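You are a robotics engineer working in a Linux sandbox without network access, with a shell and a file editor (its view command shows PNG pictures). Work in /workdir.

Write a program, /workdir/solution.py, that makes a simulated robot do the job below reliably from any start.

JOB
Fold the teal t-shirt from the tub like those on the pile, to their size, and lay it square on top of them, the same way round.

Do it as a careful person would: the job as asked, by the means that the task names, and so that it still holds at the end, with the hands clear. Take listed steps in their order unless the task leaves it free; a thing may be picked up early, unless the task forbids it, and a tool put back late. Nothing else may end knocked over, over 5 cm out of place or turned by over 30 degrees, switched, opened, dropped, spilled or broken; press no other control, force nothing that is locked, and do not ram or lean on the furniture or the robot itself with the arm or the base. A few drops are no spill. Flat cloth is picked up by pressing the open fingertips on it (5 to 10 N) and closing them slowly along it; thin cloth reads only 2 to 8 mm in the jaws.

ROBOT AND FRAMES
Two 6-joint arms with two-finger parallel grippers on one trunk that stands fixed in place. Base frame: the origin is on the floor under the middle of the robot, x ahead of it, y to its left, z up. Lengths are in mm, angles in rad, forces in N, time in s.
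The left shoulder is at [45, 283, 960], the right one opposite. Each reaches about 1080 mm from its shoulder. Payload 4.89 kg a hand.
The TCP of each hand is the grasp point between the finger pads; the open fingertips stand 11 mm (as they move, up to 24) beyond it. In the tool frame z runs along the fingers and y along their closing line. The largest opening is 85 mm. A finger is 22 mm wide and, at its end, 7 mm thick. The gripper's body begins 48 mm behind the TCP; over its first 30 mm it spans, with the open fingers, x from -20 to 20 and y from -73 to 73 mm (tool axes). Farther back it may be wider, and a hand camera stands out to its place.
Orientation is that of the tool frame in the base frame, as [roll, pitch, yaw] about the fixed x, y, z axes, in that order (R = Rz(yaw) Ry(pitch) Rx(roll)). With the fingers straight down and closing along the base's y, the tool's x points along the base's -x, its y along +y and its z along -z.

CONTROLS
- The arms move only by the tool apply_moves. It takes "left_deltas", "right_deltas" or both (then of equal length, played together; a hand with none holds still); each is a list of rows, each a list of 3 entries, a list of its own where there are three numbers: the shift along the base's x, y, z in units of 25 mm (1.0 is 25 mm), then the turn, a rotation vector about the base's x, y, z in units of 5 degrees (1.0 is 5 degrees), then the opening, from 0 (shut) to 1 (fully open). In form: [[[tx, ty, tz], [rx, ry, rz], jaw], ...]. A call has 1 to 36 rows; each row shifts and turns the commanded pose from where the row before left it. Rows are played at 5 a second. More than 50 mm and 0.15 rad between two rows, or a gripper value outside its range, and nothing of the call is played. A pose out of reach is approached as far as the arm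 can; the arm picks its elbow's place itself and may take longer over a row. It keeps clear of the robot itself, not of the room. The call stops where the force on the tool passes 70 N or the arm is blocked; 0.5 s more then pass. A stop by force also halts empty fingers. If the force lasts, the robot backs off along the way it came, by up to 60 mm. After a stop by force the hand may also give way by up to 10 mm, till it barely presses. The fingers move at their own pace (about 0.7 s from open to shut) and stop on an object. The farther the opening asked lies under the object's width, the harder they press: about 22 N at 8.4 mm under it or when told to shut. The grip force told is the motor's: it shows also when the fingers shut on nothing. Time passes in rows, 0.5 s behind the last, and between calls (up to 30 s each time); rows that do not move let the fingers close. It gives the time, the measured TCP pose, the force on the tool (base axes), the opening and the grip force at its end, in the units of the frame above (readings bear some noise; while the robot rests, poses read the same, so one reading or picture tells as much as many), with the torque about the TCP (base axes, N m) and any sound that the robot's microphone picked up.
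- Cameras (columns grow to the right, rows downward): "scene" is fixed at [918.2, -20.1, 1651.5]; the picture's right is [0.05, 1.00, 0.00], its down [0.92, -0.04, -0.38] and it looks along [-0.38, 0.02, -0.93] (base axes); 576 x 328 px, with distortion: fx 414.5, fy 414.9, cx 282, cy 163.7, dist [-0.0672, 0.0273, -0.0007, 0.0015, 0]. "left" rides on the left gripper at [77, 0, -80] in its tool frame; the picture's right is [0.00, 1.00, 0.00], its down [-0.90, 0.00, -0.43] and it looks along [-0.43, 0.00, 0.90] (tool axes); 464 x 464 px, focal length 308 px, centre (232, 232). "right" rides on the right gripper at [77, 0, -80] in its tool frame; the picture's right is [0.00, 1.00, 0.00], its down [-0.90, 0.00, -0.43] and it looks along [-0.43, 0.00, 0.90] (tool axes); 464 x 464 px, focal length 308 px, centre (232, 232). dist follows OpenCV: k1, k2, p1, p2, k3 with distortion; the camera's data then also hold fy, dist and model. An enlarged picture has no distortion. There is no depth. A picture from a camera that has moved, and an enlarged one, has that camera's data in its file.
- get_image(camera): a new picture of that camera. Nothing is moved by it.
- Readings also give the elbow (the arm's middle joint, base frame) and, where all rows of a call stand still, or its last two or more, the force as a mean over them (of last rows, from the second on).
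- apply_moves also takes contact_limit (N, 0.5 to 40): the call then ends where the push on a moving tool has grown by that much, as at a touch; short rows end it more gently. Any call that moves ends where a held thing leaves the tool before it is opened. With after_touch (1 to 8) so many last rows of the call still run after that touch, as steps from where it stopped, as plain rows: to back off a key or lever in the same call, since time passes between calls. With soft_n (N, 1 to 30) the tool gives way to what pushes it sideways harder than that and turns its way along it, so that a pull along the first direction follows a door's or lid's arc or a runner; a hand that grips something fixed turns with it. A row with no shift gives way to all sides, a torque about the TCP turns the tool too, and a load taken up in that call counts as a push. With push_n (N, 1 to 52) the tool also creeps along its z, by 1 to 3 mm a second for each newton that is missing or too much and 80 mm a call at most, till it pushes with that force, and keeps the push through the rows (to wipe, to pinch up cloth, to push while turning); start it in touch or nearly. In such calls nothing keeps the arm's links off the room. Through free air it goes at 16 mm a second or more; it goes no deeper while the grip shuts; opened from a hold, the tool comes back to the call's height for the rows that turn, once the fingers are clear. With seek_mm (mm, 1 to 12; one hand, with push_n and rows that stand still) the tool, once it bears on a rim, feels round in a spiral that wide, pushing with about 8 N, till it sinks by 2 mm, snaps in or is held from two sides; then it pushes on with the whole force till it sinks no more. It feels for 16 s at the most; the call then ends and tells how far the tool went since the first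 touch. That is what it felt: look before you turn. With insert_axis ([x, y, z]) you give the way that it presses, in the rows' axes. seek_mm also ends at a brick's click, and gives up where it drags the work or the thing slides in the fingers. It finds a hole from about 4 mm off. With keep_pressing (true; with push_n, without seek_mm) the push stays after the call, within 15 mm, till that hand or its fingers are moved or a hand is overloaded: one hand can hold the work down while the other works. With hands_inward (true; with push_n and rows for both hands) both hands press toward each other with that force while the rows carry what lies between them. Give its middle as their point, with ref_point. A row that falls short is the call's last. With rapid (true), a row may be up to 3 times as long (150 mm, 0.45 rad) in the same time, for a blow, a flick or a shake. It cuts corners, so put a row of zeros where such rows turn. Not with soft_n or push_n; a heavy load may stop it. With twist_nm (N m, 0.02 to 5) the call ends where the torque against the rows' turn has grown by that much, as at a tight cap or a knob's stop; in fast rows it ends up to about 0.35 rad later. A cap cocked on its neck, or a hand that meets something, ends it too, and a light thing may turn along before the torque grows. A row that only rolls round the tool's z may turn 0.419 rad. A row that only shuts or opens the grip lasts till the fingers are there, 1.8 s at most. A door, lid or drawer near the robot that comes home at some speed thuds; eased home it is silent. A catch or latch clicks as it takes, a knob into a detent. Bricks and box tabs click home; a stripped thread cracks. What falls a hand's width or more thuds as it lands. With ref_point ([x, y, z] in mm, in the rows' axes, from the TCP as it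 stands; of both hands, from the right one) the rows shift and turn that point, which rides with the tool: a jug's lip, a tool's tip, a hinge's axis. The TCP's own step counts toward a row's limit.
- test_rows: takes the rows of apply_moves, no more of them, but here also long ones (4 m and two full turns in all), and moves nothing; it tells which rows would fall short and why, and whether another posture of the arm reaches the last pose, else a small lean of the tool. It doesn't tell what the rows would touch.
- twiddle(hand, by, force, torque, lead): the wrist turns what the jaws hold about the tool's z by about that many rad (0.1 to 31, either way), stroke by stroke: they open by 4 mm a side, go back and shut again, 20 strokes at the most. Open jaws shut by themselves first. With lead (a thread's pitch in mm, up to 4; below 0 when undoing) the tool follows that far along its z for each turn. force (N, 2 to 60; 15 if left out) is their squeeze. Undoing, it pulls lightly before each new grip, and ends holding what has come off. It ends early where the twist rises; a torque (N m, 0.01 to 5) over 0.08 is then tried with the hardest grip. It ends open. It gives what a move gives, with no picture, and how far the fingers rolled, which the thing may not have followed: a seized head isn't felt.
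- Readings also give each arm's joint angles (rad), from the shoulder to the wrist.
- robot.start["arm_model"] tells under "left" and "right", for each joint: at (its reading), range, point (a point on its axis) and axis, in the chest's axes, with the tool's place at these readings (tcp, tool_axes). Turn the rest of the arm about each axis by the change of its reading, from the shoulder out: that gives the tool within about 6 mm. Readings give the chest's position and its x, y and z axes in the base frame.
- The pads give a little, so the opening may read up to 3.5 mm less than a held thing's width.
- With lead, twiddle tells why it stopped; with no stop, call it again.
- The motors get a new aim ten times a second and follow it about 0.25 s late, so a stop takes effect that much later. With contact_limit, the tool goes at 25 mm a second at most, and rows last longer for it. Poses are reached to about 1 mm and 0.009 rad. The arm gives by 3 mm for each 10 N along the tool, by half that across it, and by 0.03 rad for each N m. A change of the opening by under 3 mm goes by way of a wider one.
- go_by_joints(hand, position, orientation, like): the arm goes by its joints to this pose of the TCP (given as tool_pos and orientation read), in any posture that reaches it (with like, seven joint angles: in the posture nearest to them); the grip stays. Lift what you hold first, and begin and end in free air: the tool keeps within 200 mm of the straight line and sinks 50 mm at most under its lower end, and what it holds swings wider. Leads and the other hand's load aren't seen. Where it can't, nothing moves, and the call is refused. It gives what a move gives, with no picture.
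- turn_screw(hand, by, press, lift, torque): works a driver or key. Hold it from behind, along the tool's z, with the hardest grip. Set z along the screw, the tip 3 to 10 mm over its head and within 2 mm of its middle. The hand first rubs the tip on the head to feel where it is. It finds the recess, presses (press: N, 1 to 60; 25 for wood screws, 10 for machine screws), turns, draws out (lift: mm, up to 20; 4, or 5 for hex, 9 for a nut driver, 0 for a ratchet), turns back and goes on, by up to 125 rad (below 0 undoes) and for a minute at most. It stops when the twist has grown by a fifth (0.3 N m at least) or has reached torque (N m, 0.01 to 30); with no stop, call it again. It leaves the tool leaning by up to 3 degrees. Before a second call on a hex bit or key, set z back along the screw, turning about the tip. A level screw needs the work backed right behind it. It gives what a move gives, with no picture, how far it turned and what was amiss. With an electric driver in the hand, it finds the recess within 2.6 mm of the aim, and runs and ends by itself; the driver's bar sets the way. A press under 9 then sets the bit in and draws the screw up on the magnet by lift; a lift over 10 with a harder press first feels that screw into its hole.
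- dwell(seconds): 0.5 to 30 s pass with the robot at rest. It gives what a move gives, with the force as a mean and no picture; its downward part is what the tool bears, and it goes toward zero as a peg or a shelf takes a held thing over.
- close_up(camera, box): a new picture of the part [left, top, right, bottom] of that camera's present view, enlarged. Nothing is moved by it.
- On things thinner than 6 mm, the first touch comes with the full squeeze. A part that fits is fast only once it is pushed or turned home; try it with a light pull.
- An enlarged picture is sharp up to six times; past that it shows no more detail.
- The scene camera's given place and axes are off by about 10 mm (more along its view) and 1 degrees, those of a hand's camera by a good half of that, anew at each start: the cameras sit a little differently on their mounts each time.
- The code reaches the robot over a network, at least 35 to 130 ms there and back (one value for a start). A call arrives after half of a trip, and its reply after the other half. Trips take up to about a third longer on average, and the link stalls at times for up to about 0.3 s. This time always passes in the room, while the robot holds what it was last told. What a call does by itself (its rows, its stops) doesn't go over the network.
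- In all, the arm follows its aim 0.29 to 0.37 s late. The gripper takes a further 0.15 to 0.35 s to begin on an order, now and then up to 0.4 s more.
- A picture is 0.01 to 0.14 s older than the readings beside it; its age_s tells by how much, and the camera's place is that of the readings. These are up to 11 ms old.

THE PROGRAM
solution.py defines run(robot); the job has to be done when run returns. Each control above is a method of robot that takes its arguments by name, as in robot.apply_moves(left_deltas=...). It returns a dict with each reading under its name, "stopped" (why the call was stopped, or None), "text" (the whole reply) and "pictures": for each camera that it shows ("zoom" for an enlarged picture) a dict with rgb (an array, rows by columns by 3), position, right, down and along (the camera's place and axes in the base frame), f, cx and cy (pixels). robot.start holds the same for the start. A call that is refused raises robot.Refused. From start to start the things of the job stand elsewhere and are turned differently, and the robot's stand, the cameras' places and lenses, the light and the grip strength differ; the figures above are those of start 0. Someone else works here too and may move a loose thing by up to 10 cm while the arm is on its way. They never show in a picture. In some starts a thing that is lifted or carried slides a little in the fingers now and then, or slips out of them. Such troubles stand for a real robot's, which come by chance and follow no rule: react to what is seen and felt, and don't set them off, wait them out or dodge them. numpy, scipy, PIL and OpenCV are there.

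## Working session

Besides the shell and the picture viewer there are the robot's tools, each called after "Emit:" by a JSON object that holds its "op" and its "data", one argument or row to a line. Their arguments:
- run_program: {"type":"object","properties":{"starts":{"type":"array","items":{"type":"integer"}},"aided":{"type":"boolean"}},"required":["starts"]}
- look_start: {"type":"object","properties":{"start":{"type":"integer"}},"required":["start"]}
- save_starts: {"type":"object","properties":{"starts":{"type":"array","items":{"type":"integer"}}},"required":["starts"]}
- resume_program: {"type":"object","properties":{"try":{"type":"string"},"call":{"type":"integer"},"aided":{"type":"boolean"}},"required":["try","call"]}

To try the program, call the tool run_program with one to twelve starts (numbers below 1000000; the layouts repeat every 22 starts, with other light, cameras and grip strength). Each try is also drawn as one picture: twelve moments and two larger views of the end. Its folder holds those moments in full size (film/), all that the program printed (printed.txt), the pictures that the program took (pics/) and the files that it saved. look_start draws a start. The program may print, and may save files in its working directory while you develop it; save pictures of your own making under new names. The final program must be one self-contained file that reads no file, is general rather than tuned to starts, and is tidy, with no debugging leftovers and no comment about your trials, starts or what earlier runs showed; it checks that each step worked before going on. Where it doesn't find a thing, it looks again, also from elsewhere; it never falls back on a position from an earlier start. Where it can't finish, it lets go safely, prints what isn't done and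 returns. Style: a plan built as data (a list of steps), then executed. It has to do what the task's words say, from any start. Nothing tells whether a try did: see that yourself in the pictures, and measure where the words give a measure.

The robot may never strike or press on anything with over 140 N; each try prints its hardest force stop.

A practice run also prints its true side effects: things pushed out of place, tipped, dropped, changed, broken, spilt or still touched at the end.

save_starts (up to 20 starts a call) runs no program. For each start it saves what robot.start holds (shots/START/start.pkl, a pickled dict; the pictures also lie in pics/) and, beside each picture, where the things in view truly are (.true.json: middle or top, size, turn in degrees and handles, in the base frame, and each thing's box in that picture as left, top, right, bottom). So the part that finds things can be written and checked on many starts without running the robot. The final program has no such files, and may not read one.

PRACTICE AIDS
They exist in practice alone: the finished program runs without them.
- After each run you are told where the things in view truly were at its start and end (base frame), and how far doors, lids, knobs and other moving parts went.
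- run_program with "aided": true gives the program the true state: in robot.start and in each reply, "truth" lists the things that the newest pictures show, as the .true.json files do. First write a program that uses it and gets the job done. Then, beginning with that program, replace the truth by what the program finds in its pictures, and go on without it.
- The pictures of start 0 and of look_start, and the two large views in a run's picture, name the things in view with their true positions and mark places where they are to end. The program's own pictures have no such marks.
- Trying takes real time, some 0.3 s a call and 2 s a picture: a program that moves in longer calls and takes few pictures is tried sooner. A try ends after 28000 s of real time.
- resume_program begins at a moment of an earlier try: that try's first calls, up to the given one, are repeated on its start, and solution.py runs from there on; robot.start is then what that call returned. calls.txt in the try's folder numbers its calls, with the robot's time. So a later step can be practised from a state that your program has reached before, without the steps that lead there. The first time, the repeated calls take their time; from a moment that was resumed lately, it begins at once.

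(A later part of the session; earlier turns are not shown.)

```bash
cd /workdir; cat src/e_job.py
```

```text
# ---------------------------------------------------------------- routes

def carried(spots, stations):
    """Takes the hands along as one. A station: their middle, their turn so far, their height, their lean."""
    middle = np.mean([p[:2] for p in spots.values()], axis=0)
    return {h: [pose(Box(xy, heading(turn)).point(*(p[:2] - middle)), z, p[3] + turn, lean) for xy, turn, z, lean in stations]
            for h, p in spots.items()}


def joined(*routes):
    return {h: [p for route in routes for p in np.atleast_2d(route[h])] for h in routes[0]}


def hung_and_laid(spots, z, end, way, depth):
    """Lifts an edge till the cloth hangs so deep, and lays the cloth out along way and toward
    the robot, so that the middle between the hands comes down at end."""
    middle = (spots[LEFT][:2] + spots[RIGHT][:2]) / 2
    turn = nearest_turn(bearing(way) - 90 - bearing(spots[LEFT] - spots[RIGHT]), 0)
    start = end - (depth + 20) * way
    return carried(spots, [(middle, 0, z + 0.7 * depth, (0, 0)), ((middle + start) / 2, turn / 2, z + depth + 35, (0, 0)),
                           (start, turn, z + depth + 25, (0, 0)), (end - (depth / 2 + 25) * way, turn, z + depth / 2 + 10, -15 * way),
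                           (end - 35 * way, turn, z + 40, -28 * way), (end, turn, z + 17, -30 * way)])


# Stations of a turn: how far on and how high, as shares of the flap, and how much of the lean.
ROUND_ARC = ((0.4, 0.62, 0.35), (1, 0.82, 0), (1.55, 0.62, -0.55), (2, 0, -1))
HIGH_ARC = ((0.7, 1.05, 0.3), (1.6, 1.45, -0.2), (2.1, 0.9, -0.8), (2.1, 0, -1))    # flips a short, stiff flap


def turned_over(spot, way, radius, z, drop, lean=28, arc=ROUND_ARC):
    """Takes held cloth along way over a crease that lies radius ahead."""
    return [pose(spot[:2] + way * radius * share, z + max(drop, radius * height), spot[3], way * lean * tilt)
            for share, height, tilt in arc]


def steered(box, goal):
    """The places of a box that is pushed by one side to a goal, in bends no tighter than it can follow."""
    shares, chord = np.linspace(0, 1, 9), goal.middle - box.middle
    ahead = bearing(box.way) + 90 * np.sign(box.local(goal.middle)[1])
    turn = nearest_turn(bearing(goal.way) - bearing(box.way), 0)
    most = max(0, np.degrees(np.linalg.norm(chord) / 200) - abs(turn)) / 6
    turns = shares * turn + 6 * shares * (1 - shares) * np.clip(nearest_turn(bearing(chord) - ahead - turn / 2, 0), -most, most)
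    places = np.cumsum([(0, 0), *heading(ahead + (turns[1:] + turns[:-1]) / 2)], axis=0) * np.linalg.norm(chord) / 8
    places += shares[:, None] * (chord - places[-1])
    return [Box(box.middle + place, heading(bearing(box.way) + turn), box.length, box.width) for place, turn in zip(places, turns)]


def misfit(box, goal):
    """How far a box lies from a goal, and by how many degrees it is turned."""
    return np.array([np.linalg.norm(box.middle - goal.middle), abs(nearest_turn(bearing(box.way) - bearing(goal.way), 0))])


def nearest_pose(path, now):
    return np.argmin([np.linalg.norm((p - now)[:2]) for p in path])


# ---------------------------------------------------------------- the job

SURVEY = [((620, 0), -90), ((620, 650), -90), ((560, 400), 0), ((620, 300), 90), ((620, 1000), 90)]
SURVEY_LEVEL, SURVEY_HEIGHT = 750.0, 650.0
SEARCH = np.array([(270, 250), (520, 250), (270, 620), (520, 620), (270, 980)])     # from the table's near right corner
WORK_BEARING = -5.0         # the shirt is laid along this line, which both arms can follow
NEAR, FAR = 1, -1           # the sides of a shirt whose collar points left
OPEN_TIPS = 13.0            # how far the open fingertips stand behind the shut ones
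CUFF_TAKE_UP = 29.0         # how far the pinch and the bend of a fold draw its crease inward
HEM_TAPER = 8.0             # the hem is folded deeper than the chest, so that it stays hidden
FOLD_INSET = 22.0           # the folded shirt is taken so far from its fold
IN_PLACE = (32.0, 15.0)     # mm and degrees by which a thing that is put back may be off
SQUARE = (20.0, 9.0)        # the same for the shirt on the pile
PACKET_BULGE = (34.0, 34.0)         # how much longer and wider than the pile's flat top the folded shirt may be
TOP_BULGE = (42.0, 37.0)            # the same on the pile, where its edges droop
BY_A_SIDE = {"depth": 455, "shift": -20, "lead": 30}        # manners of spreading the shirt
BY_THE_TIPS = {"depth": 380}
BY_GUESS = {"depth": 455, "shift": 65}


class Job:
    def __init__(self, robot):
        self.robot, self.arms = robot, Arms(robot)
        self.mounts = {LEFT: np.zeros(6), RIGHT: np.zeros(6)}
        self.z = SURVEY_LEVEL
        self.standby = {LEFT: pose((450, 420), 1100, 0), RIGHT: pose((430, min(self.arms.at(RIGHT)[1], -330)), 1100, 0)}
        self.holding = set()
        self.tub_home = self.pile_home = None
        self.pile_away = self.stacked = False
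        self.surveys, self.leeway = 0, 1.0

    def go(self, paths, pace=CARRY, **options):
        stopped = self.arms.move(paths, pace, **options)
        if stopped and "contact_limit" not in options:
            raise Trouble(stopped)
        for hand in self.holding:
            if self.arms.width(hand) < 0.9:
                raise Trouble(f"the {hand} hand lost the cloth")
        return stopped

    def demand(self, complaint, *faults):
        """Each fault is a share of what is allowed. A little more is allowed after each new start."""
        if max(faults) > self.leeway:
            self.leeway += 0.4
            raise Trouble(complaint)

    # ------------------------------------------------------------ looking

    def look(self, xy, z, height, yaw=None, hand=LEFT):
        """Takes a picture from above a point. The right hand stands aside for the left one."""
        paths = {hand: [look_pose(hand, xy, z, height, bearing(outward(hand, xy)) if yaw is None else yaw)]}
        if hand == LEFT:
            paths[RIGHT] = [self.standby[RIGHT]]
        self.go(paths, BRISK, jaw={hand: 1.0})
        self.view = View(self.robot.get_image(camera=hand)["pictures"][hand], self.mounts[hand])
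        return self.view

    def seek(self, near, find, off_centre):
        """Looks for a thing where it should be and then all over the table. Found far off the
        middle of the view, it is looked at once more from right above."""
        for place in [near, *(self.table.low + SEARCH)]:
            try:
                found = find(place)
                return find(found.middle) if np.linalg.norm(found.middle - place) > off_centre else found
            except Unseen as unseen:
                complaint = str(unseen)
        raise Trouble(complaint)

    def see_shirt(self, near=None, thickness=4.0, height=620.0, yaw=WORK_BEARING):
        z = self.table.z + thickness
        self.cloth = self.seek(self.work.point(-60) if near is None else near,
                               lambda xy: Cloth(self.look(xy, z, height, yaw), xy, z), height / 4)
        self.shirt_place = self.cloth.middle
        return self.cloth

    def survey(self):
        """Finds the table and the things on it, and how the hands' cameras sit on their mounts."""
        arms, aside = self.arms, 50 * bool(self.surveys) * heading(110 * self.surveys)
        self.surveys += 1
        self.go({RIGHT: [self.standby[RIGHT]], LEFT: [pose(arms.at(LEFT), 1180, 0)]}, BRISK, jaw={LEFT: 1, RIGHT: 1})
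        views = [self.look(xy + aside, SURVEY_LEVEL, SURVEY_HEIGHT, yaw) for xy, yaw in SURVEY]
        table = Table(views, calibrate(views, self.mounts[LEFT]))
        self.work = Box((max(table.low[0] + 270, 520, 520 + 0.2 * table.low[1]), table.low[1] + 275), heading(WORK_BEARING))
        self.standby = {LEFT: pose((450, table.low[1] + 600), table.z + 350, 0),
                        RIGHT: pose((430, table.low[1] - 260), table.z + 340, 30)}
        near = table.places["pile"]
        close = [self.look(near, table.z + 40, 400, bearing(outward(LEFT, near)) + turn) for turn in (75, -75)]
        points = calibrate(views + close, self.mounts[LEFT])
        self.table = table = Table(views, points)
        above = points[(np.linalg.norm(points[:, :2] - near, axis=1) < 90) & (points[:, 2] > table.z + 5), 2]
        if len(above) < 8:
            raise Unseen("the pile's height was not found")
        self.pile_z = np.median(above)
        self.pile = find_pile(close[-1], near, self.pile_z)
        self.tub, self.shirt_place = Box(table.places["tub"], heading(0)), table.places["shirt"]
        arms.floor, arms.wall, arms.blocks["pile"] = table.z, table.high[0], (self.pile, self.pile_z)
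        between = (self.shirt_place + self.tub.middle) / 2
        others = [self.look(between, table.z, 450, yaw, RIGHT) for yaw in (100, -10)]
        calibrate(views + others, self.mounts[RIGHT])

    def feel_table(self):
        """Touches a bare spot, since the hands and the cameras differ a little about heights."""
        table = self.table
        bare = table.chart.xy[ndimage.binary_erosion(table.bare, disc(22)) & table.holds(table.chart.xy, 110)]
        xy = bare[np.argmin(np.linalg.norm(bare - self.work.point(0, 200), axis=1))]
        spot = pose(xy, table.z - OPEN_TIPS, bearing(outward(LEFT, xy)))
        self.go({LEFT: [raised(spot, 200), raised(spot, 45)], RIGHT: [self.standby[RIGHT]]}, BRISK, jaw={LEFT: 1.0})
        touched = self.go({LEFT: [raised(spot, -20)]}, GENTLE, exact=True, contact_limit=3)
        felt = self.arms.at(LEFT)[2] + OPEN_TIPS
        self.go({LEFT: [raised(spot, 170)]}, BRISK)
        if not touched or abs(felt - table.z) > 19:
            raise Trouble("the table was not felt where it was seen")
        self.z = self.arms.floor = felt
        self.pile_top = felt + self.pile_z - table.z + 5

    # ------------------------------------------------------------ the tub

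    def see_tub(self):
        """Finds the tub. Its far side may not show against the wall, so a size once seen is kept."""
        z = self.table.z + TUB_HEIGHT
        tub = self.seek(self.tub.middle, lambda xy: find_tub(self.table, self.look(xy, z, 420), xy, self.tub.way), 55)
        whole = self.tub_home or tub
        hidden = np.sign(left_of(tub.way)[0]) * (whole.width - tub.width) / 2
        self.tub = Box(tub.point(0, hidden), tub.way, whole.length, whole.width)
        self.arms.blocks["tub"] = self.tub, self.z + TUB_HEIGHT

    def slide_tub(self, routes):
        """Takes the tub by a long wall and slides it along the handiest route of middles and bearings;
        gives how far it ends from there."""
        arms, tub, options = self.arms, self.tub, []
        for route in routes:
            boxes = [tub] + [Box(middle, heading(turn), tub.length, tub.width) for middle, turn in route]
            turns = np.unwrap([bearing(box.way) for box in boxes], period=360)
            yaw = wrist_yaw(LEFT, route[0][0], (turns[0] + turns[-1]) / 2, 180) - (turns[0] + turns[-1]) / 2
            for along, across in product((0, -45, 45), (tub.width / 2 - 3, 3 - tub.width / 2)):
                path = [pose(box.point(along, across), self.z + TUB_HEIGHT - 44, yaw + turn) for box, turn in zip(boxes, turns)]
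                stretch = Posture(LEFT, path).stretch
                spare = min(0.97 - stretch.max(), stretch.min() - 0.24, 0.02)
                crowded = teal_near(self.view, path[0][:2], self.table.z + 20, 45)
                cost = crowded - spare + abs(along) * 1e-4 + abs(turns[-1] - turns[0]) * 1e-5 + path[-1][0] * 1e-5
                options.append((cost, path, boxes))
        _, path, boxes = min(options, key=lambda option: option[0])
        del arms.blocks["tub"]
        self.go({LEFT: [raised(path[0], 120), raised(path[0], 55)]}, BRISK, jaw={LEFT: 0.55})
        if self.go({LEFT: path[:1]}, GENTLE, exact=True, contact_limit=8) or arms.set_jaws({LEFT: 0}) or arms.width(LEFT) < 1:
            raise Trouble("the tub's wall is not between the fingers")
        self.tub_home = self.tub_home or tub
        arms.move({LEFT: path[1:]}, 40, exact=True)
        self.tub = boxes[nearest_pose(path, arms.at(LEFT))]
        self.go({LEFT: [raised(arms.at(LEFT), 100)]}, release={LEFT: 0.4})
        self.see_tub()
        return misfit(self.tub, boxes[-1])

    def park_tub(self):
        """Slides the tub to the back of the table, short of the things that lie there."""
        self.see_tub()
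        table, tub = self.table, self.tub_home or self.tub
        x = min(table.high[0] - tub.width / 2 - 25, 910 + tub.width / 2)
        beside = table.chart.xy[table.taken & (table.chart.xy[..., 0] > x - tub.width / 2 - 20)][:, 1]
        y = min([table.low[1] + 750, *beside[beside > table.low[1] + 450]]) - tub.length / 2 - 16
        self.tub_bend = np.array([tub.middle[0] + 80, y - 50])
        routes = [[(self.tub_bend, turn / 2), ((x - 60, y), turn), ((x, y), turn)] for turn in (-90, 90)]
        if any(self.slide_tub(routes) > (60, 25)):
            raise Trouble("the tub did not slide along")

    def return_tub(self):
        if self.tub_home is None:
            return
        self.see_tub()
        tub, home = self.tub, self.tub_home
        route = [(home.middle, bearing(home.way))]
        if misfit(tub, home)[0] > 250:
            route[:0] = [(tub.middle - (60, 0), bearing(tub.way)), (self.tub_bend, bearing(tub.way) / 2)]
        if any(self.slide_tub([route]) > IN_PLACE):
            raise Trouble("the tub is not back in its place")

    # ------------------------------------------------------------ the pile

    def see_pile(self):
        """Finds the pile, and the box of the shirt if that lies on it."""
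        if self.stacked:
            cloth = self.see_shirt(self.pile.middle, self.pile_z - self.table.z + 12, 430, None)
            self.top = box_round(cloth.outline, self.pile.way)
            self.pile = cloth.pile_under(self.top, self.pile)
        else:
            self.pile = self.seek(self.pile.middle, lambda xy: find_pile(self.look(xy, self.pile_z, 430), xy, self.pile_z), 55)
        self.arms.blocks["pile"] = self.pile, self.pile_top

    def slide_pile(self, goal):
        """Pushes the pile to a goal with the open fingers, as upright as may be. Their tips stay just
        off the table, so that the lowest shirt cannot wedge under them."""
        arms, pile, options = self.arms, self.pile, []
        by_an_end = np.argmax(abs(pile.local(goal.middle))) == 0
        boxes = steered(*[Box(b.middle, left_of(b.way), b.width, b.length) if by_an_end else b for b in (pile, goal)])
        side = -np.sign(boxes[0].local(goal.middle)[1])
        top, gap = (self.pile_top - 1, 50) if self.stacked else (self.pile_top - 13, 32)
        leans, turn = np.radians(np.arange(3, -32, -3)), np.mean(np.unwrap([bearing(b.way) for b in boxes], period=360))
        for half in (-90, 90):
            yaw, path, cost = wrist_yaw(LEFT, (pile.middle + goal.middle) / 2, turn + half) - turn, [], 0.0
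            for box in boxes:
                arms.blocks["pile"] = box, top
                poses = [pose(box.point(0, side * (box.width / 2 + 8 + 40 * max(0, -np.sin(lean)))),
< truncated lines 261-331 >
...ched no cloth")

    def pinch_tips(self, ends):
        self.pinch([{h: [self.spot(*self.cloth.tip(end))] for h, end in ends.items()}])

    def let_go(self, away=(0.0, 0.0)):
        """Opens the hands and draws them off the cloth, first along it and then up."""
        aside = {h: self.arms.at(h) + np.r_[away, 6, 0, 0, 0] for h in HANDS if h in self.holding}
        self.holding.clear()
        self.go({h: [p, raised(p, 110)] for h, p in aside.items()}, release={h: 0.4 for h in aside})

    def work_cloth(self, routes, away, pace):
        self.go(self.pinch(routes), pace)
        self.let_go(away)

    def trail(self):
        """Lets the shirt hang from the left hand and draws it out along the table; gives the line."""
        z = self.z
        start = np.array([max(self.table.low[0] + 230, 500), self.table.low[1] + 100])
        end = start + (110, 530)
        yaw = wrist_yaw(LEFT, end, bearing(end - start), 180)
        self.go({LEFT: [raised(self.arms.at(LEFT), 200), pose(start, z + 530, yaw),
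                        pose(start + 0.95 * (end - start), z + 50, yaw), pose(end, z + 14, yaw)]})
        return start, end

    def spread(self, depth, shift=0.0, lead=0.0):
        """Lifts the shirt with both hands, pulls the held edge straight and lays the shirt out away
        from the robot, shifted to the left. A left hand that holds a cuff leads, being higher
        at first and further on at last, so that the body hangs square and the sleeve is drawn out."""
        arms, work, z = self.arms, self.work, self.z
        spots = {h: arms.at(h) for h in HANDS}
        span = np.linalg.norm((spots[LEFT] - spots[RIGHT])[:2]) - 38
        yaws = {h: nearest_turn(WORK_BEARING + 90, p[3].clip(-120, 120), 180) for h, p in spots.items()}

        def hold(along, height, ahead=0.0, higher=0.0):
            return {h: pose(work.point(along + ahead * (h == LEFT), shift + s * span / 2 + max(0, span / 2 - 215)),
                            z + height + s * higher / 2, yaws[h], -s * (25 + height / 30) * left_of(work.way)) for h, s in SIDE.items()}

        last = min(215, depth - 210)
        first = last - depth - 25
        start = hold(first, depth + 25, 0, lead)
        turn = nearest_turn(WORK_BEARING + 90 - bearing(spots[LEFT] - spots[RIGHT]), 0)
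        middle = (spots[LEFT] + spots[RIGHT])[:2] / 2
        lift = carried(spots, [((middle + work.point(first, shift)) / 2, turn / 2, z + 90 + depth / 2, (0, 0))])
        for h in HANDS:
            lift[h][0][3:] = (spots[h] + start[h])[3:] / 2
        self.go({h: [raised(spots[h], 150), lift[h][0], start[h]] for h in HANDS})
        reach = (min(520, span + 190) - span) / 2
        self.go({h: [arms.at(h) + np.r_[s * reach * left_of(work.way), 0, 0, 0, 0]] for h, s in SIDE.items()}, 12, contact_limit=3)
        span = np.linalg.norm((arms.at(LEFT) - arms.at(RIGHT))[:3]) - 14
        self.go(joined(hold(first + 20, depth + 5, 0, lead), hold(last - 30, 55, lead / 3), hold(last, 14, lead)))
        self.let_go()

    def set_aside(self, hand):
        """Lowers the shirt from one hand onto the free part of the table."""
        now, self.shirt_place = self.arms.at(hand), self.work.point(85 + 45 * SIDE[hand], -100)
        yaw = wrist_yaw(hand, self.shirt_place, now[3], 180)
        self.go({h: [self.standby[h]] for h in HANDS if h != hand})
        self.go({hand: [raised(now, max(0, self.z + 380 - now[2])), pose(self.shirt_place, self.z + 420, yaw),
                        pose(self.shirt_place, self.z + 90, yaw)]})
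        self.let_go()

    def withdraw(self, hands):
        arms = self.arms
        arms.set_jaws({h: max(0.5, arms.jaw[h]) for h in hands})
        arms.move({h: [raised(arms.at(h), max(0, self.z + 250 - arms.at(h)[2]))] for h in hands})

    def recover(self):
        """Sets down what the hands hold, lets go and lifts them clear."""
        with suppress(Trouble, self.robot.Refused):
            self.arms.rest()
            held = [h for h in HANDS if h in self.holding and self.arms.width(h) > 0.9][:1]
            self.holding = set(held)
            if held:
                self.withdraw([h for h in HANDS if h not in held])
                self.set_aside(*held)
        self.holding.clear()
        with suppress(self.robot.Refused):
            self.withdraw(HANDS)

    # ------------------------------------------------------------ unfolding

    def make_room(self):
        """Before a new start, takes the shirt away from the pile and puts the pile back."""
        if self.stacked or self.pile_away:
            cloth, pile = self.see_shirt(self.shirt_place, 25, 520, None), self.pile
            if pile.distance(cloth.points).min() < 40:
                inner = cloth.inside(20)
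                beyond = (abs(pile.local(inner)) - (pile.length / 2, pile.width / 2)).max(axis=1)
                pick = np.argmin(np.linalg.norm(inner - self.work.middle, axis=1) - 20 * abs(beyond).clip(0, 45))
                self.pinch([{LEFT: [pose(inner[pick], self.pile_top + 8 if beyond[pick] < 40 else self.z, bearing(pile.way))]}])
                self.set_aside(LEFT)
            self.stacked = False
            self.return_pile()

    def shake_out(self):
        """Hangs the shirt by its lowest tip twice over and lays it out between the last two tips."""
        self.pinch_tips({LEFT: self.see_shirt(self.shirt_place, height=480).end_toward(heading(-150))})
        start, end = self.trail()
        self.let_go()
        self.pinch_tips({LEFT: self.see_shirt((start + end) / 2).end_toward(start - end)})
        start, end = self.trail()
        near, z = end + unit(start - end) * 440, self.table.z + 4
        self.cloth = Cloth(self.look(near, z, 430, bearing(end - start), RIGHT), near, z)
        self.pinch_tips({RIGHT: self.cloth.end_toward(start - end)})
        self.spread(380)

    def lay_again(self, body, turn_over):
        """Lays the shirt out again by the hem corner and the cuff of one side, turning it over if asked
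        and the arms allow. Where no sides can be told, it goes by the nearest tip and the corner farthest from it."""
        cloth, work = body.cloth, self.work
        if body.is_known():
            holds = [(body.corner(side), body.cuff(side), (body.sleeve(side) < 30) / 2, BY_A_SIDE) for side in (1, -1)]
            holds += [(body.cuff(side), body.cuff(-side), 1.6, BY_THE_TIPS) for side in (1, -1)]
        else:
            tip = cloth.end_toward(-work.way)
            far = max((cloth.end_toward(work.way / 2 + side * left_of(work.way)) for side in (1, -1)),
                      key=lambda end: np.linalg.norm(end - tip) - cloth.bulk(end) / 3)
            manner = BY_THE_TIPS if np.linalg.norm(far - tip) > 440 else BY_GUESS
            holds = [(far, tip, 0, manner), (tip, far, 0, manner)]

        def cost(hold):
            right, left, drawback, _ = hold
            turn = abs(nearest_turn(WORK_BEARING + 90 - bearing(left - right), 0))
            keeps_face = left_of(left - right) @ (cloth.middle - right) > 0
            reach = np.linalg.norm(right - ARM_FOOT[RIGHT][:2])
            return 3 * (turn > 125 or reach > 1050) + (keeps_face == turn_over) + drawback + reach / 1e4

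        right, left, _, manner = min(holds, key=cost)
        if np.linalg.norm(left - right) < 200:
            raise Trouble("the shirt lies in a heap")
        self.pinch_tips({RIGHT: right, LEFT: left})
        self.spread(**manner)

    def lay_flat(self):
        """Gets the shirt to lie flat, smooth and face down, with its collar to the left. A tuck that
        outlasts one more laying out is shaken out by the other side."""
        misses = guesses = 0
        for attempt in range(9):
            body = Body(self.see_shirt())
            in_position = body.is_known() and not body.face_up() and body.frame.way[1] > 0.85
            if in_position and body.is_flat(36 + 3 * attempt):
                self.body = body = self.smoothed(body)
                if body.is_flat(48 + 3 * attempt) and body.pleat() < 22 + 3 * attempt:
                    return
            misses, guesses = (misses + 1) * in_position, (guesses + 1) * (not body.is_known())
            if guesses > 3 or attempt == 8:
                break
            self.lay_again(body, body.face_up() or misses > 1)
        raise Trouble("the shirt will not lie flat")

    def stroke(self, xy, by):
        """Presses the parted fingertips of the left hand on the cloth and slides it a little."""
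        arms, spot = self.arms, self.spot(xy, bearing(by))
        spot = arms.plan([{LEFT: [spot, spot + np.r_[by, 0, 0, 0, 0]]}])[LEFT][0]
        self.go({LEFT: [raised(spot, 120), raised(spot, 55)]}, BRISK, jaw={LEFT: 0.6})
        self.go({LEFT: [raised(spot, 5)]}, exact=True)
        arms.play({LEFT: [STILL + [0.6]] * 5}, push_n=5)
        self.go({LEFT: [arms.at(LEFT) + np.r_[by, 0, 0, 0, 0]]}, 10, exact=True, push_n=5)
        self.go({LEFT: [raised(arms.at(LEFT), 90)]}, exact=True)

    def smoothed(self, body):
        """Strokes the shoulders away from the hem, to open any pleat across the chest."""
        frame = body.frame
        for side in (FAR, NEAR):
            slack = SHOULDER_LENGTH - body.shoulder(side)
            if slack > 10:
                self.stroke(frame.point(body.shoulder(side) - 42, side * 100), (slack + 5) * frame.way)
        return Body(self.see_shirt()) if body.pleat() > 10 else body

    # ------------------------------------------------------------ folding

    def fold_in(self, side):
        """Turns a side of the shirt in toward its centre line, by the hem corner and the cuff."""
        body, line = self.body, self.line
        inward = -side * left_of(line.way)
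        (hem, _), (cuff, yaw) = body.cloth.tip(body.corner(side)), body.cloth.tip(body.cuff(side))
        spots = {RIGHT: self.spot(hem, bearing(inward), 30 * inward), LEFT: self.spot(cuff, yaw, 15 * inward)}
        hem_flap, cuff_flap = side * line.local([spots[RIGHT][:2], spots[LEFT][:2]])[:, 1] - self.width / 2
        turns = {RIGHT: turned_over(spots[RIGHT], inward, max(50, hem_flap + HEM_TAPER), self.z, 14, 50, HIGH_ARC),
                 LEFT: turned_over(spots[LEFT], inward, max(40, cuff_flap - CUFF_TAKE_UP), self.z, 18)}
        self.work_cloth([joined(spots, turns)], 40 * inward, 32)
        self.body = Body(self.see_shirt(thickness=6), [line.way])

    def fold_far_side(self):
        """Makes the first fold, and sets the centre line by where its crease has come to lie."""
        self.width = self.pile.width - 6
        self.line = line = self.body.centre_line()
        before = self.body.edge(NEAR)[0].middle
        self.fold_in(FAR)
        body = self.body
        drift = (body.edge(NEAR)[0].middle - before) @ left_of(line.way)
        middle = line.local(body.edge(FAR, CHEST)[0].middle)[1] + self.width / 2
        self.line = Box(line.point(0, np.clip(middle, drift - 15, drift + 15)), line.way)
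        self.demand("the far side did not fold straight", body.edge(FAR, (WAIST[0], CHEST[1]))[1] / 22,
                    abs(body.frame.width - (BODY_WIDTH + self.width) / 2) / 60)

    def fold_near_side(self):
        self.fold_in(NEAR)
        near, far = [self.body.edge(side, CHEST)[0] for side in (NEAR, FAR)]
        self.strip = strip = Box((near.middle + far.middle) / 2, near.way + far.way)
        strip.width = 2 * strip.local(near.middle)[1]
        self.demand("the near side did not fold straight", abs(strip.width - self.width) / 35,
                    (abs(strip.local(self.cloth.outline)[:, 1]).max() - self.width / 2) / 60)

    def fold_in_half(self):
        """Draws the strip taut by its hem, toward the right arm, and lays the hem on the shoulders."""
        cloth, strip, way = self.cloth, self.strip, self.strip.way
        along, across = strip.local(cloth.outline).T
        collar = strip.point(along.max())[1]
        pull = collar - max(self.table.low[1] + 265, min(collar - 70, 330)) + max(0, BODY_LENGTH - np.ptp(along))
        crease = along.min() + BODY_LENGTH - self.pile.length - 7
        hem = across[along < along.min() + 70]
        middle, apart, paths = (hem.max() + hem.min()) / 2, np.ptp(hem) - 48, []
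        for grip in (apart / 2, -apart / 2):
            spot = self.spot(cloth.end_of(Box(strip.point(0, middle + grip), -way), 18), bearing(way) + 90)
            start = strip.local(spot[:2])[0]
            drawn = pose(strip.point(start - pull, grip), self.z + 30, spot[3], 20 * way)
            paths.append([spot, drawn] + turned_over(drawn, way, crease - start, self.z, 26))
        self.work_cloth([dict(zip(hands, paths)) for hands in (HANDS, HANDS[::-1])], 30 * way, 36)
        self.packet = Box(strip.point(crease - pull + self.pile.length / 2), way)
        self.see_packet()

    def see_packet(self):
        self.packet = box_round(self.see_shirt(self.packet.middle, 14, 450).outline, self.packet.way)
        self.check_size(self.packet, PACKET_BULGE)

    def check_size(self, box, bulge):
        """The shirt, whose box is given, may fall short of the pile's size or bulge beyond it only so far."""
        size, outline = np.array([self.pile.length, self.pile.width]), self.cloth.outline
        self.demand("the folded shirt has not the pile's size and shape", *(size - (box.length, box.width)) / 27,
                    *(np.ptp(box.local(outline), axis=0) - size) / bulge, box.distance(outline).max() / 24)

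    # ------------------------------------------------------------ stacking

    def stack(self):
        """Lifts the folded shirt by the corners of its fold and lays it on the pile, print up."""
        self.see_packet()
        packet, pile = self.packet, self.pile
        grips = {h: Box(packet.point(0, -side * (packet.width / 2 - 26)), -packet.way) for h, side in SIDE.items()}
        spots = {h: self.spot(self.cloth.end_of(line, FOLD_INSET), bearing(packet.way) + 90) for h, line in grips.items()}
        route = hung_and_laid(spots, self.pile_top + 4, pile.point(FOLD_INSET + 5 - packet.length / 2, -3), -pile.way, packet.length - FOLD_INSET)
        self.work_cloth([joined(spots, route)], -30 * pile.way, 32)
        self.stacked, self.shirt_place = True, pile.middle
        self.see_pile()
        self.check_size(self.top, TOP_BULGE)
        self.demand("the shirt did not land square on the pile", *misfit(self.top, pile) / SQUARE)

    def check_stack(self):
        """The shirt must lie square on the pile, with its print up and toward the fold like the others'."""
        printed = self.cloth.printed
        if len(printed) < 600 or self.top.local(printed.mean(axis=0))[0] > 6:
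            raise Trouble("the shirt does not lie the same way round as the others")
        self.check_size(self.top, TOP_BULGE)
        self.demand("the shirt does not lie square on the pile", *misfit(self.top, self.pile) / SQUARE)

    def stand_back(self):
        self.go({h: [self.standby[h]] for h in HANDS}, BRISK)
```

```bash
cd /workdir; sed -n 255,335p src/e_job.py; cat src/f_plan.py src/dev.py src/x_main.py
```

```text
        leans, turn = np.radians(np.arange(3, -32, -3)), np.mean(np.unwrap([bearing(b.way) for b in boxes], period=360))
        for half in (-90, 90):
            yaw, path, cost = wrist_yaw(LEFT, (pile.middle + goal.middle) / 2, turn + half) - turn, [], 0.0
            for box in boxes:
                arms.blocks["pile"] = box, top
                poses = [pose(box.point(0, side * (box.width / 2 + 8 + 40 * max(0, -np.sin(lean)))),
                              self.z + 2.5 - OPEN_TIPS * np.cos(lean) + 11 * abs(np.sin(lean)),
                              nearest_turn(bearing(box.way), turn) + yaw, -side * np.degrees(lean) * left_of(box.way)) for lean in leans]
                costs = arms.strain(arms.paired({LEFT: poses})) + abs(leans)
                path.append(poses[costs.argmin()])
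                cost += costs.min() + abs(Posture(LEFT, path[-1]).twist[0]) / 1000
            options.append((cost, path))
        path = min(options, key=lambda option: option[0])[1]
        first, last = [np.r_[side * by * left_of(box.way), 0, 0, 0, 0] for box, by in ((boxes[0], gap), (boxes[-1], 32))]
        arms.blocks["pile"] = pile, top
        self.go({LEFT: [raised(path[0] + first, 190), raised(path[0] + first, 85)]}, BRISK, jaw={LEFT: 1.0})
        self.go({LEFT: [path[0] + first]}, GENTLE, exact=True, contact_limit=4)
        if arms.at(LEFT)[2] > path[0][2] + 5:
            raise Trouble("the fingers found no room beside the pile")
        self.pile_away = True
        arms.move({LEFT: path}, GENTLE, exact=True)
        reached = boxes[nearest_pose(path, arms.at(LEFT))]
        self.pile = Box(reached.middle, heading(bearing(reached.way) - 90 * by_an_end), pile.length, pile.width)
        self.go({LEFT: [raised(arms.at(LEFT) + last, 4), raised(arms.at(LEFT) + last, 150)]}, exact=True)
        self.see_pile()

    def fetch_pile(self):
        """Brings the pile to where both hands reach it, beside the folded shirt."""
        self.see_pile()
        pile, outline = self.pile, self.cloth.outline
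        self.pile_home = self.pile_home or pile
        x = max(self.table.low[0] + 150, 440)
        for y in np.arange(max(400, outline[:, 1].mean()), pile.middle[1] - 40, 10):
            square = 2 * (bearing(np.array([x, y]) - pile.middle) + 90) - bearing(pile.way)
            station = Box((x, y), heading(np.clip(-12, square - 20, square + 20)), pile.length, pile.width)
            if station.distance(outline).min() > 22:
                self.slide_pile(station)
                if misfit(self.pile, station)[0] > 60:
                    raise Trouble("the pile did not slide along")
                return

    def return_pile(self):
        if not self.pile_away:
            return
        self.see_pile()
        if any(misfit(self.pile, self.pile_home) > IN_PLACE):
            self.slide_pile(self.pile_home)
        if any(misfit(self.pile, self.pile_home) > IN_PLACE):
            raise Trouble("the pile is not back in its place")
        self.pile_away = False

    # ------------------------------------------------------------ handling cloth

    def spot(self, xy, yaw, lean=(0.0, 0.0)):
        """A pose for the fingertips on the cloth, as near to xy as the table's edges and the tub allow."""
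        places = np.r_[[xy], self.cloth.inside(10)]
        barred = ~self.table.holds(places, 14) | (self.tub.distance(places) < 56)
        return pose(places[np.argmin(np.linalg.norm(places - xy, axis=1) + 1e4 * barred)], self.z, yaw, lean)

    def pinch(self, routes, opening=0.5):
        """Pinches the cloth at the start of the handiest route and gives the rest of that route."""
        arms, route = self.arms, self.arms.plan(routes)
        middle = np.mean([path[0] for path in route.values()], axis=0)
        wide = {h: path[0] + np.r_[((path[0] - middle)[:2] / 2).clip(-35, 35), 140, 0, 0, 0] for h, path in route.items()}
        self.go({h: [wide[h], raised(path[0], 55)] for h, path in route.items()}, BRISK, jaw={h: opening for h in route})
        empty = list(route)
        for attempt in range(3):
            above = {h: [route[h][0] - np.r_[9 * tool_turn(route[h][0]).apply(UP), 0, 0, 0]] for h in empty}
            self.go(above, exact=True, release={h: opening + 0.12 * attempt for h in empty if attempt})
            jaws = [arms.jaw[empty[0]]] + list(np.linspace(arms.jaw[empty[0]], 0, 5)) + [0]
            if arms.play({h: [STILL + [float(j)] for j in jaws] for h in empty}, push_n=7 + attempt):
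                arms.set_jaws({h: 0 for h in empty})
            empty = [h for h in empty if arms.width(h) < 1.7]
            if not empty:
                self.holding |= set(route)
                return {h: path[1:] for h, path in route.items()}
        raise Trouble(f"the {empty[0]} hand pinched no cloth")

    def pinch_tips(self, ends):
        self.pinch([{h: [self.spot(*self.cloth.tip(end))] for h, end in ends.items()}])



# ---------------------------------------------------------------- the plan
# A step: what it does, how, and the step to go back to when it has not worked.

PLAN = [
    ("look over the table", Job.survey, Job.survey),
    ("feel the table", Job.feel_table, Job.survey),
    ("slide the tub aside", Job.park_tub, Job.park_tub),
    ("make room for the shirt", Job.make_room, Job.make_room),
    ("shake the shirt out", Job.shake_out, Job.make_room),
    ("lay the shirt flat", Job.lay_flat, Job.make_room),
    ("fold the far side in", Job.fold_far_side, Job.make_room),
    ("fold the near side in", Job.fold_near_side, Job.make_room),
    ("fold the shirt in half", Job.fold_in_half, Job.make_room),
    ("bring the pile within reach", Job.fetch_pile, Job.fetch_pile),
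    ("lay the shirt on the pile", Job.stack, Job.make_room),
    ("slide the pile back with the shirt on it", Job.return_pile, Job.return_pile),
    ("have the shirt square on the pile", Job.check_stack, Job.make_room),
]
CLEARING_UP = [
    ("put the pile back", Job.return_pile, Job.return_pile),
    ("put the tub back", Job.return_tub, Job.return_tub),
    ("take the hands clear", Job.stand_back, Job.stand_back),
]
LAST_NEW_START = 1000.0     # s


def carry_out(job, steps, retries):
    """Runs the steps in order and gives the names of those that are not done."""
    actions, index = [action for _, action, _ in steps], 0
    while index < len(steps):
        name, action, fallback = steps[index]
        try:
            action(job)
            index += 1
        except Exception as trouble:
            print(f"Could not {name}: {trouble}")
            job.recover()
            if not retries or (fallback is Job.make_room and job.arms.now["t"] > LAST_NEW_START):
                break
            retries, index = retries - 1, actions.index(fallback)
    return [name for name, _, _ in steps[index:]]


def run(robot):
    job = Job(robot)
    undone = carry_out(job, PLAN, 10)
    for step in CLEARING_UP:
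        undone += carry_out(job, [step], 2)
    print("Not done: " + "; ".join(undone) if undone else "The shirt lies folded on the pile.")

# ---------------------------------------------------------------- development only
import time, pickle, traceback
T0=time.time()
def log(*a):
    with open('log.txt','a') as f: f.write(' '.join(map(str,a))+'\n')
class Spy:
    def __init__(s,robot):
        s.r=robot; s.start=robot.start; s.Refused=robot.Refused; s.n=0; s.truth=robot.start.get('truth')
    def shirt(s):
        for t in s.truth or []:
            if 'teal' in t['name']: return t
    def tub(s):
        for t in s.truth or []:
            if 'tub' in t['name']: return t
    def pile(s): return [(t['name'][7:10],t['centre'],t.get('yaw'),t.get('size')) for t in s.truth or [] if 'folded' in t['name']]
    def sb(s):
        t=s.shirt()
        return '' if t is None else str((np.array(t['own_corners']+[t['neck']],int).tolist(),int(t['top_z']),t['lies_open'])).replace(' ','')
    def apply_moves(s,**kw):
        r=s.r.apply_moves(**kw); s.n+=1; s.truth=r.get('truth') or s.truth
        hs=[h for h in('left','right') if h+'_deltas' in kw]
        extra=[l[:150] for l in r['text'].split('\n')[1:] if ': [' not in l and '_width' not in l and 'grasp_f' not in l and not l.startswith('t: ')]
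        log(f"#{s.n} t={r['t']} real={time.time()-T0:.0f} n={len(kw[hs[0]+'_deltas'])}",*[k for k in kw if 'deltas' not in k and k!='rapid'],*[f"{h[0]}={np.round(r[h+'_tool_pos']).astype(int).tolist()} F={np.round(r[h+'_force']).astype(int).tolist()} w={r[h+'_width']}".replace(', ',',') for h in hs],(r['stopped'] or '')[:60],*extra,s.sb())
        return r
    def get_image(s,camera):
        r=s.r.get_image(camera=camera); s.n+=1; s.truth=r.get('truth') or s.truth; log(f'#{s.n} pic {camera}'); return r
    def dwell(s,seconds):
        r=s.r.dwell(seconds=seconds); s.n+=1; log(f'#{s.n} dwell',r['left_width'],r['right_width']); return r
    def close_up(s,camera,box):
        r=s.r.close_up(camera=camera,box=box); s.n+=1; s.truth=r.get('truth') or s.truth; log(f'#{s.n} zoom {camera}'); return r
POS={0: [589.8, 225.3, 1105.8], 1: [602.6, 201.7, 1040.3], 2: [536.4, 163.0, 1105.2], 3: [628.3, 174.5, 1070.3], 4: [594.2, 372.1, 1064.0], 5: [494.7, 430.7, 1089.5], 6: [622.2, 210.0, 1104.7], 7: [577.0, 420.2, 1087.1], 8: [570.7, 548.6, 1089.4], 9: [570.9, 311.9, 1012.9], 10: [639.9, 365.2, 1043.6], 11: [557.5, 318.2, 1062.0], 12: [488.9, 488.7, 1046.4], 13: [584.3, 327.6, 1095.8], 14: [506.2, 332.2, 1028.2], 15: [509.2, 234.2, 1095.6], 16: [652.2, 300.2, 1031.6], 17: [542.2, 142.6, 1069.4], 18: [511.4, 230.0, 1107.8], 19: [557.8, 54.7, 1069.7], 20: [532.6, 174.7, 1103.3], 21: [526.3, 323.5, 1019.4], 22: [673.8, 333.4, 1078.9], 23: [611.2, 199.0, 1024.4], 24: [536.3, 163.6, 1070.3], 26: [612.2, 362.6, 1046.4], 28: [625.0, 304.4, 1078.1], 29: [583.9, 459.0, 1036.9], 31: [522.9, 307.5, 1063.2], 32: [544.6, 349.8, 1026.2], 33: [540.3, 323.9, 1088.5], 36: [604.2, 300.6, 1087.8], 37: [527.8, 188.2, 1082.1], 38: [627.5, 256.4, 1105.7], 39: [535.1, 167.2, 1045.7], 40: [640.2, 218.7, 1082.2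], 41: [557.7, 56.2, 1054.2], 42: [550.3, 106.0, 1022.3], 43: [665.4, 267.6, 1081.3], 44: [567.6, 198.6, 1091.1], 45: [693.9, 326.0, 1051.8], 47: [546.4, 125.7, 1079.7], 49: [592.6, 435.8, 1065.7], 52: [612.6, 488.8, 1094.7]}
def which(robot): return ([k for k in POS if np.linalg.norm(np.array(POS[k])-robot.start['left_tool_pos'])<0.8]+[None])[0]

def print(*a): log('PRINT',*a)
def bx(b): return f"[{b.middle[0]:.0f},{b.middle[1]:.0f}] way {bearing(b.way):.1f} {b.length:.0f}x{b.width:.0f}"
def tell(b):
    try: st=[round(b.edge(s)[1]) for s in(1,-1)]
    except Exception: st=None
    log('BODY fill %.2f'%b.fill,bx(b.frame),'A',round(b.cloth.area/1e3),'blunt',[round(b.bluntness(s)) for s in(1,-1)],'stray',st,'slv',[round(b.sleeve(s)) for s in(1,-1)],'print',len(b.cloth.printed),'sh',[round(b.shoulder(s)) if (abs(b.across-s*100)<6).any() else 0 for s in(1,-1)])
def wrap(owner,name,before=None,after=None):
    f=getattr(owner,name) if owner else globals()[name]
    def g(*a,**k):
        if before: before(*a,**k)
        r=f(*a,**k)
        if after: after(r,*a,**k)
        return r
    setattr(owner,name,g) if owner else globals().__setitem__(name,g)
wrap(Body,'__init__',after=lambda r,b,*a:tell(b))
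def ext(c,b): return f"{bx(b)} out {b.distance(c.outline).max():.0f} extent {np.round(np.ptp(b.local(c.outline),axis=0))}"
def zoom(j,xy,half=90,z=10):
    if not hasattr(j.robot.r,'close_up'): return
    u,v=np.clip(j.view.pixels(np.r_[xy,j.z+z]),half,464-half).astype(int).tolist(); j.robot.close_up('left',[u-half,v-half,u+half,v+half])
def profile(c,line,at):
    al,ac=line.local(c.outline).T
    return ' '.join(f"{a}:{ac[abs(al-a)<4].min():.0f}/{ac[abs(al-a)<4].max():.0f}" for a in at if (abs(al-a)<4).any())
def after_pile(r,j):
    log('PILE',bx(j.pile),j.robot.pile())
    if j.stacked:
        t=j.robot.shirt() or {}
        log('TOP',ext(j.cloth,j.top),'local',np.round(j.pile.local(j.top.middle)),'print',len(j.cloth.printed),np.round(j.top.local(j.cloth.printed.mean(axis=0))),'TRUE',t.get('centre'),t.get('corners'),t.get('top_z'),t.get('lies_open'))
        if j.zoomed!=j.pile_moves: j.zoomed=j.pile_moves; zoom(j,j.top.middle,130,50)
Job.zoomed=-1; Job.pile_moves=0
wrap(Job,'slide_pile',before=lambda j,g:(setattr(j,'pile_moves',j.pile_moves+1),log('SLIDE to',bx(g))))
wrap(Job,'see_pile',after=after_pile)
wrap(Job,'see_tub',after=lambda r,j:log('TUB',bx(j.tub),(j.robot.tub() or {}).get('centre'),(j.robot.tub() or {}).get('yaw')))
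wrap(Job,'feel_table',after=lambda r,j:log('TABLE',j.table.z,round(j.z,1),j.table.low,round(j.pile_top,1)))
wrap(Job,'lay_again',before=lambda j,b,t:log('STAGE side',b.is_square(),b.is_known(),b.face_up(),t))
wrap(Job,'spread',before=lambda j,depth,shift=0,lead=0:log('SPREAD',depth,shift,lead))
def after_fold(r,j,side):
    log('PROFILE',side,profile(j.cloth,j.line,(15,60,120,180,240,300,360,410))); zoom(j,j.line.point(235),125)
wrap(Job,'fold_in',before=lambda j,side:log('FLAT',profile(j.body.cloth,j.line,(15,60,120,180,240,300,360,410))),after=after_fold)
wrap(Job,'check_size',before=lambda j,b,bulge:log('PACKET',ext(j.cloth,b),profile(j.cloth,b,(-100,-70,-35,0,35,70,100))) if bulge[0]<40 and j.arms.now['t']>getattr(j,'told',0)+80 and not setattr(j,'told',j.arms.now['t']) else None)
_demand=Job.demand
def demand(j,complaint,*faults):
    global FORCE
    log('GATE',complaint[:34],np.round(faults,2),'REFUSE' if max(faults)>j.leeway else '')
    if FORCE and FORCE in complaint: FORCE=None; raise Trouble('forced')
    _demand(j,complaint,*faults)
Job.demand=demand
_carry=carry_out
def carry_out(job,steps,retries):
    def staged(name,f):
        def g(j):
            log('STAGE',name,'t',j.arms.now['t'])
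            j.starts=getattr(j,'starts',0)+name.startswith('shake')
            if j.starts>1: raise SystemExit
            try: f(j)
            except Trouble: raise
            except Exception: log(traceback.format_exc()); raise
        return g
    w={f:staged(n,f) for n,f,_ in steps}
    return _carry(job,[(n,w[f],w[b]) for n,f,b in steps],min(retries,5))
_run=run
def run(robot):
    k=which(robot); log('START',k); variant(k)
    try: _run(Spy(robot))
    except SystemExit: log('STOPPED AT NEW START')
    except Exception: log(traceback.format_exc())
wrap(Job,'smoothed',before=lambda j,b:log('STAGE smooth'))
def variant(k):
    global FORCE
    FORCE=None
_spot=Job.spot
def spot(j,xy,*a):
    r=_spot(j,xy,*a)
    if np.linalg.norm(r[:2]-xy)>1: log('MOVED spot',np.round(xy),np.round(r[:2]-xy))
    return r
Job.spot=spot
```

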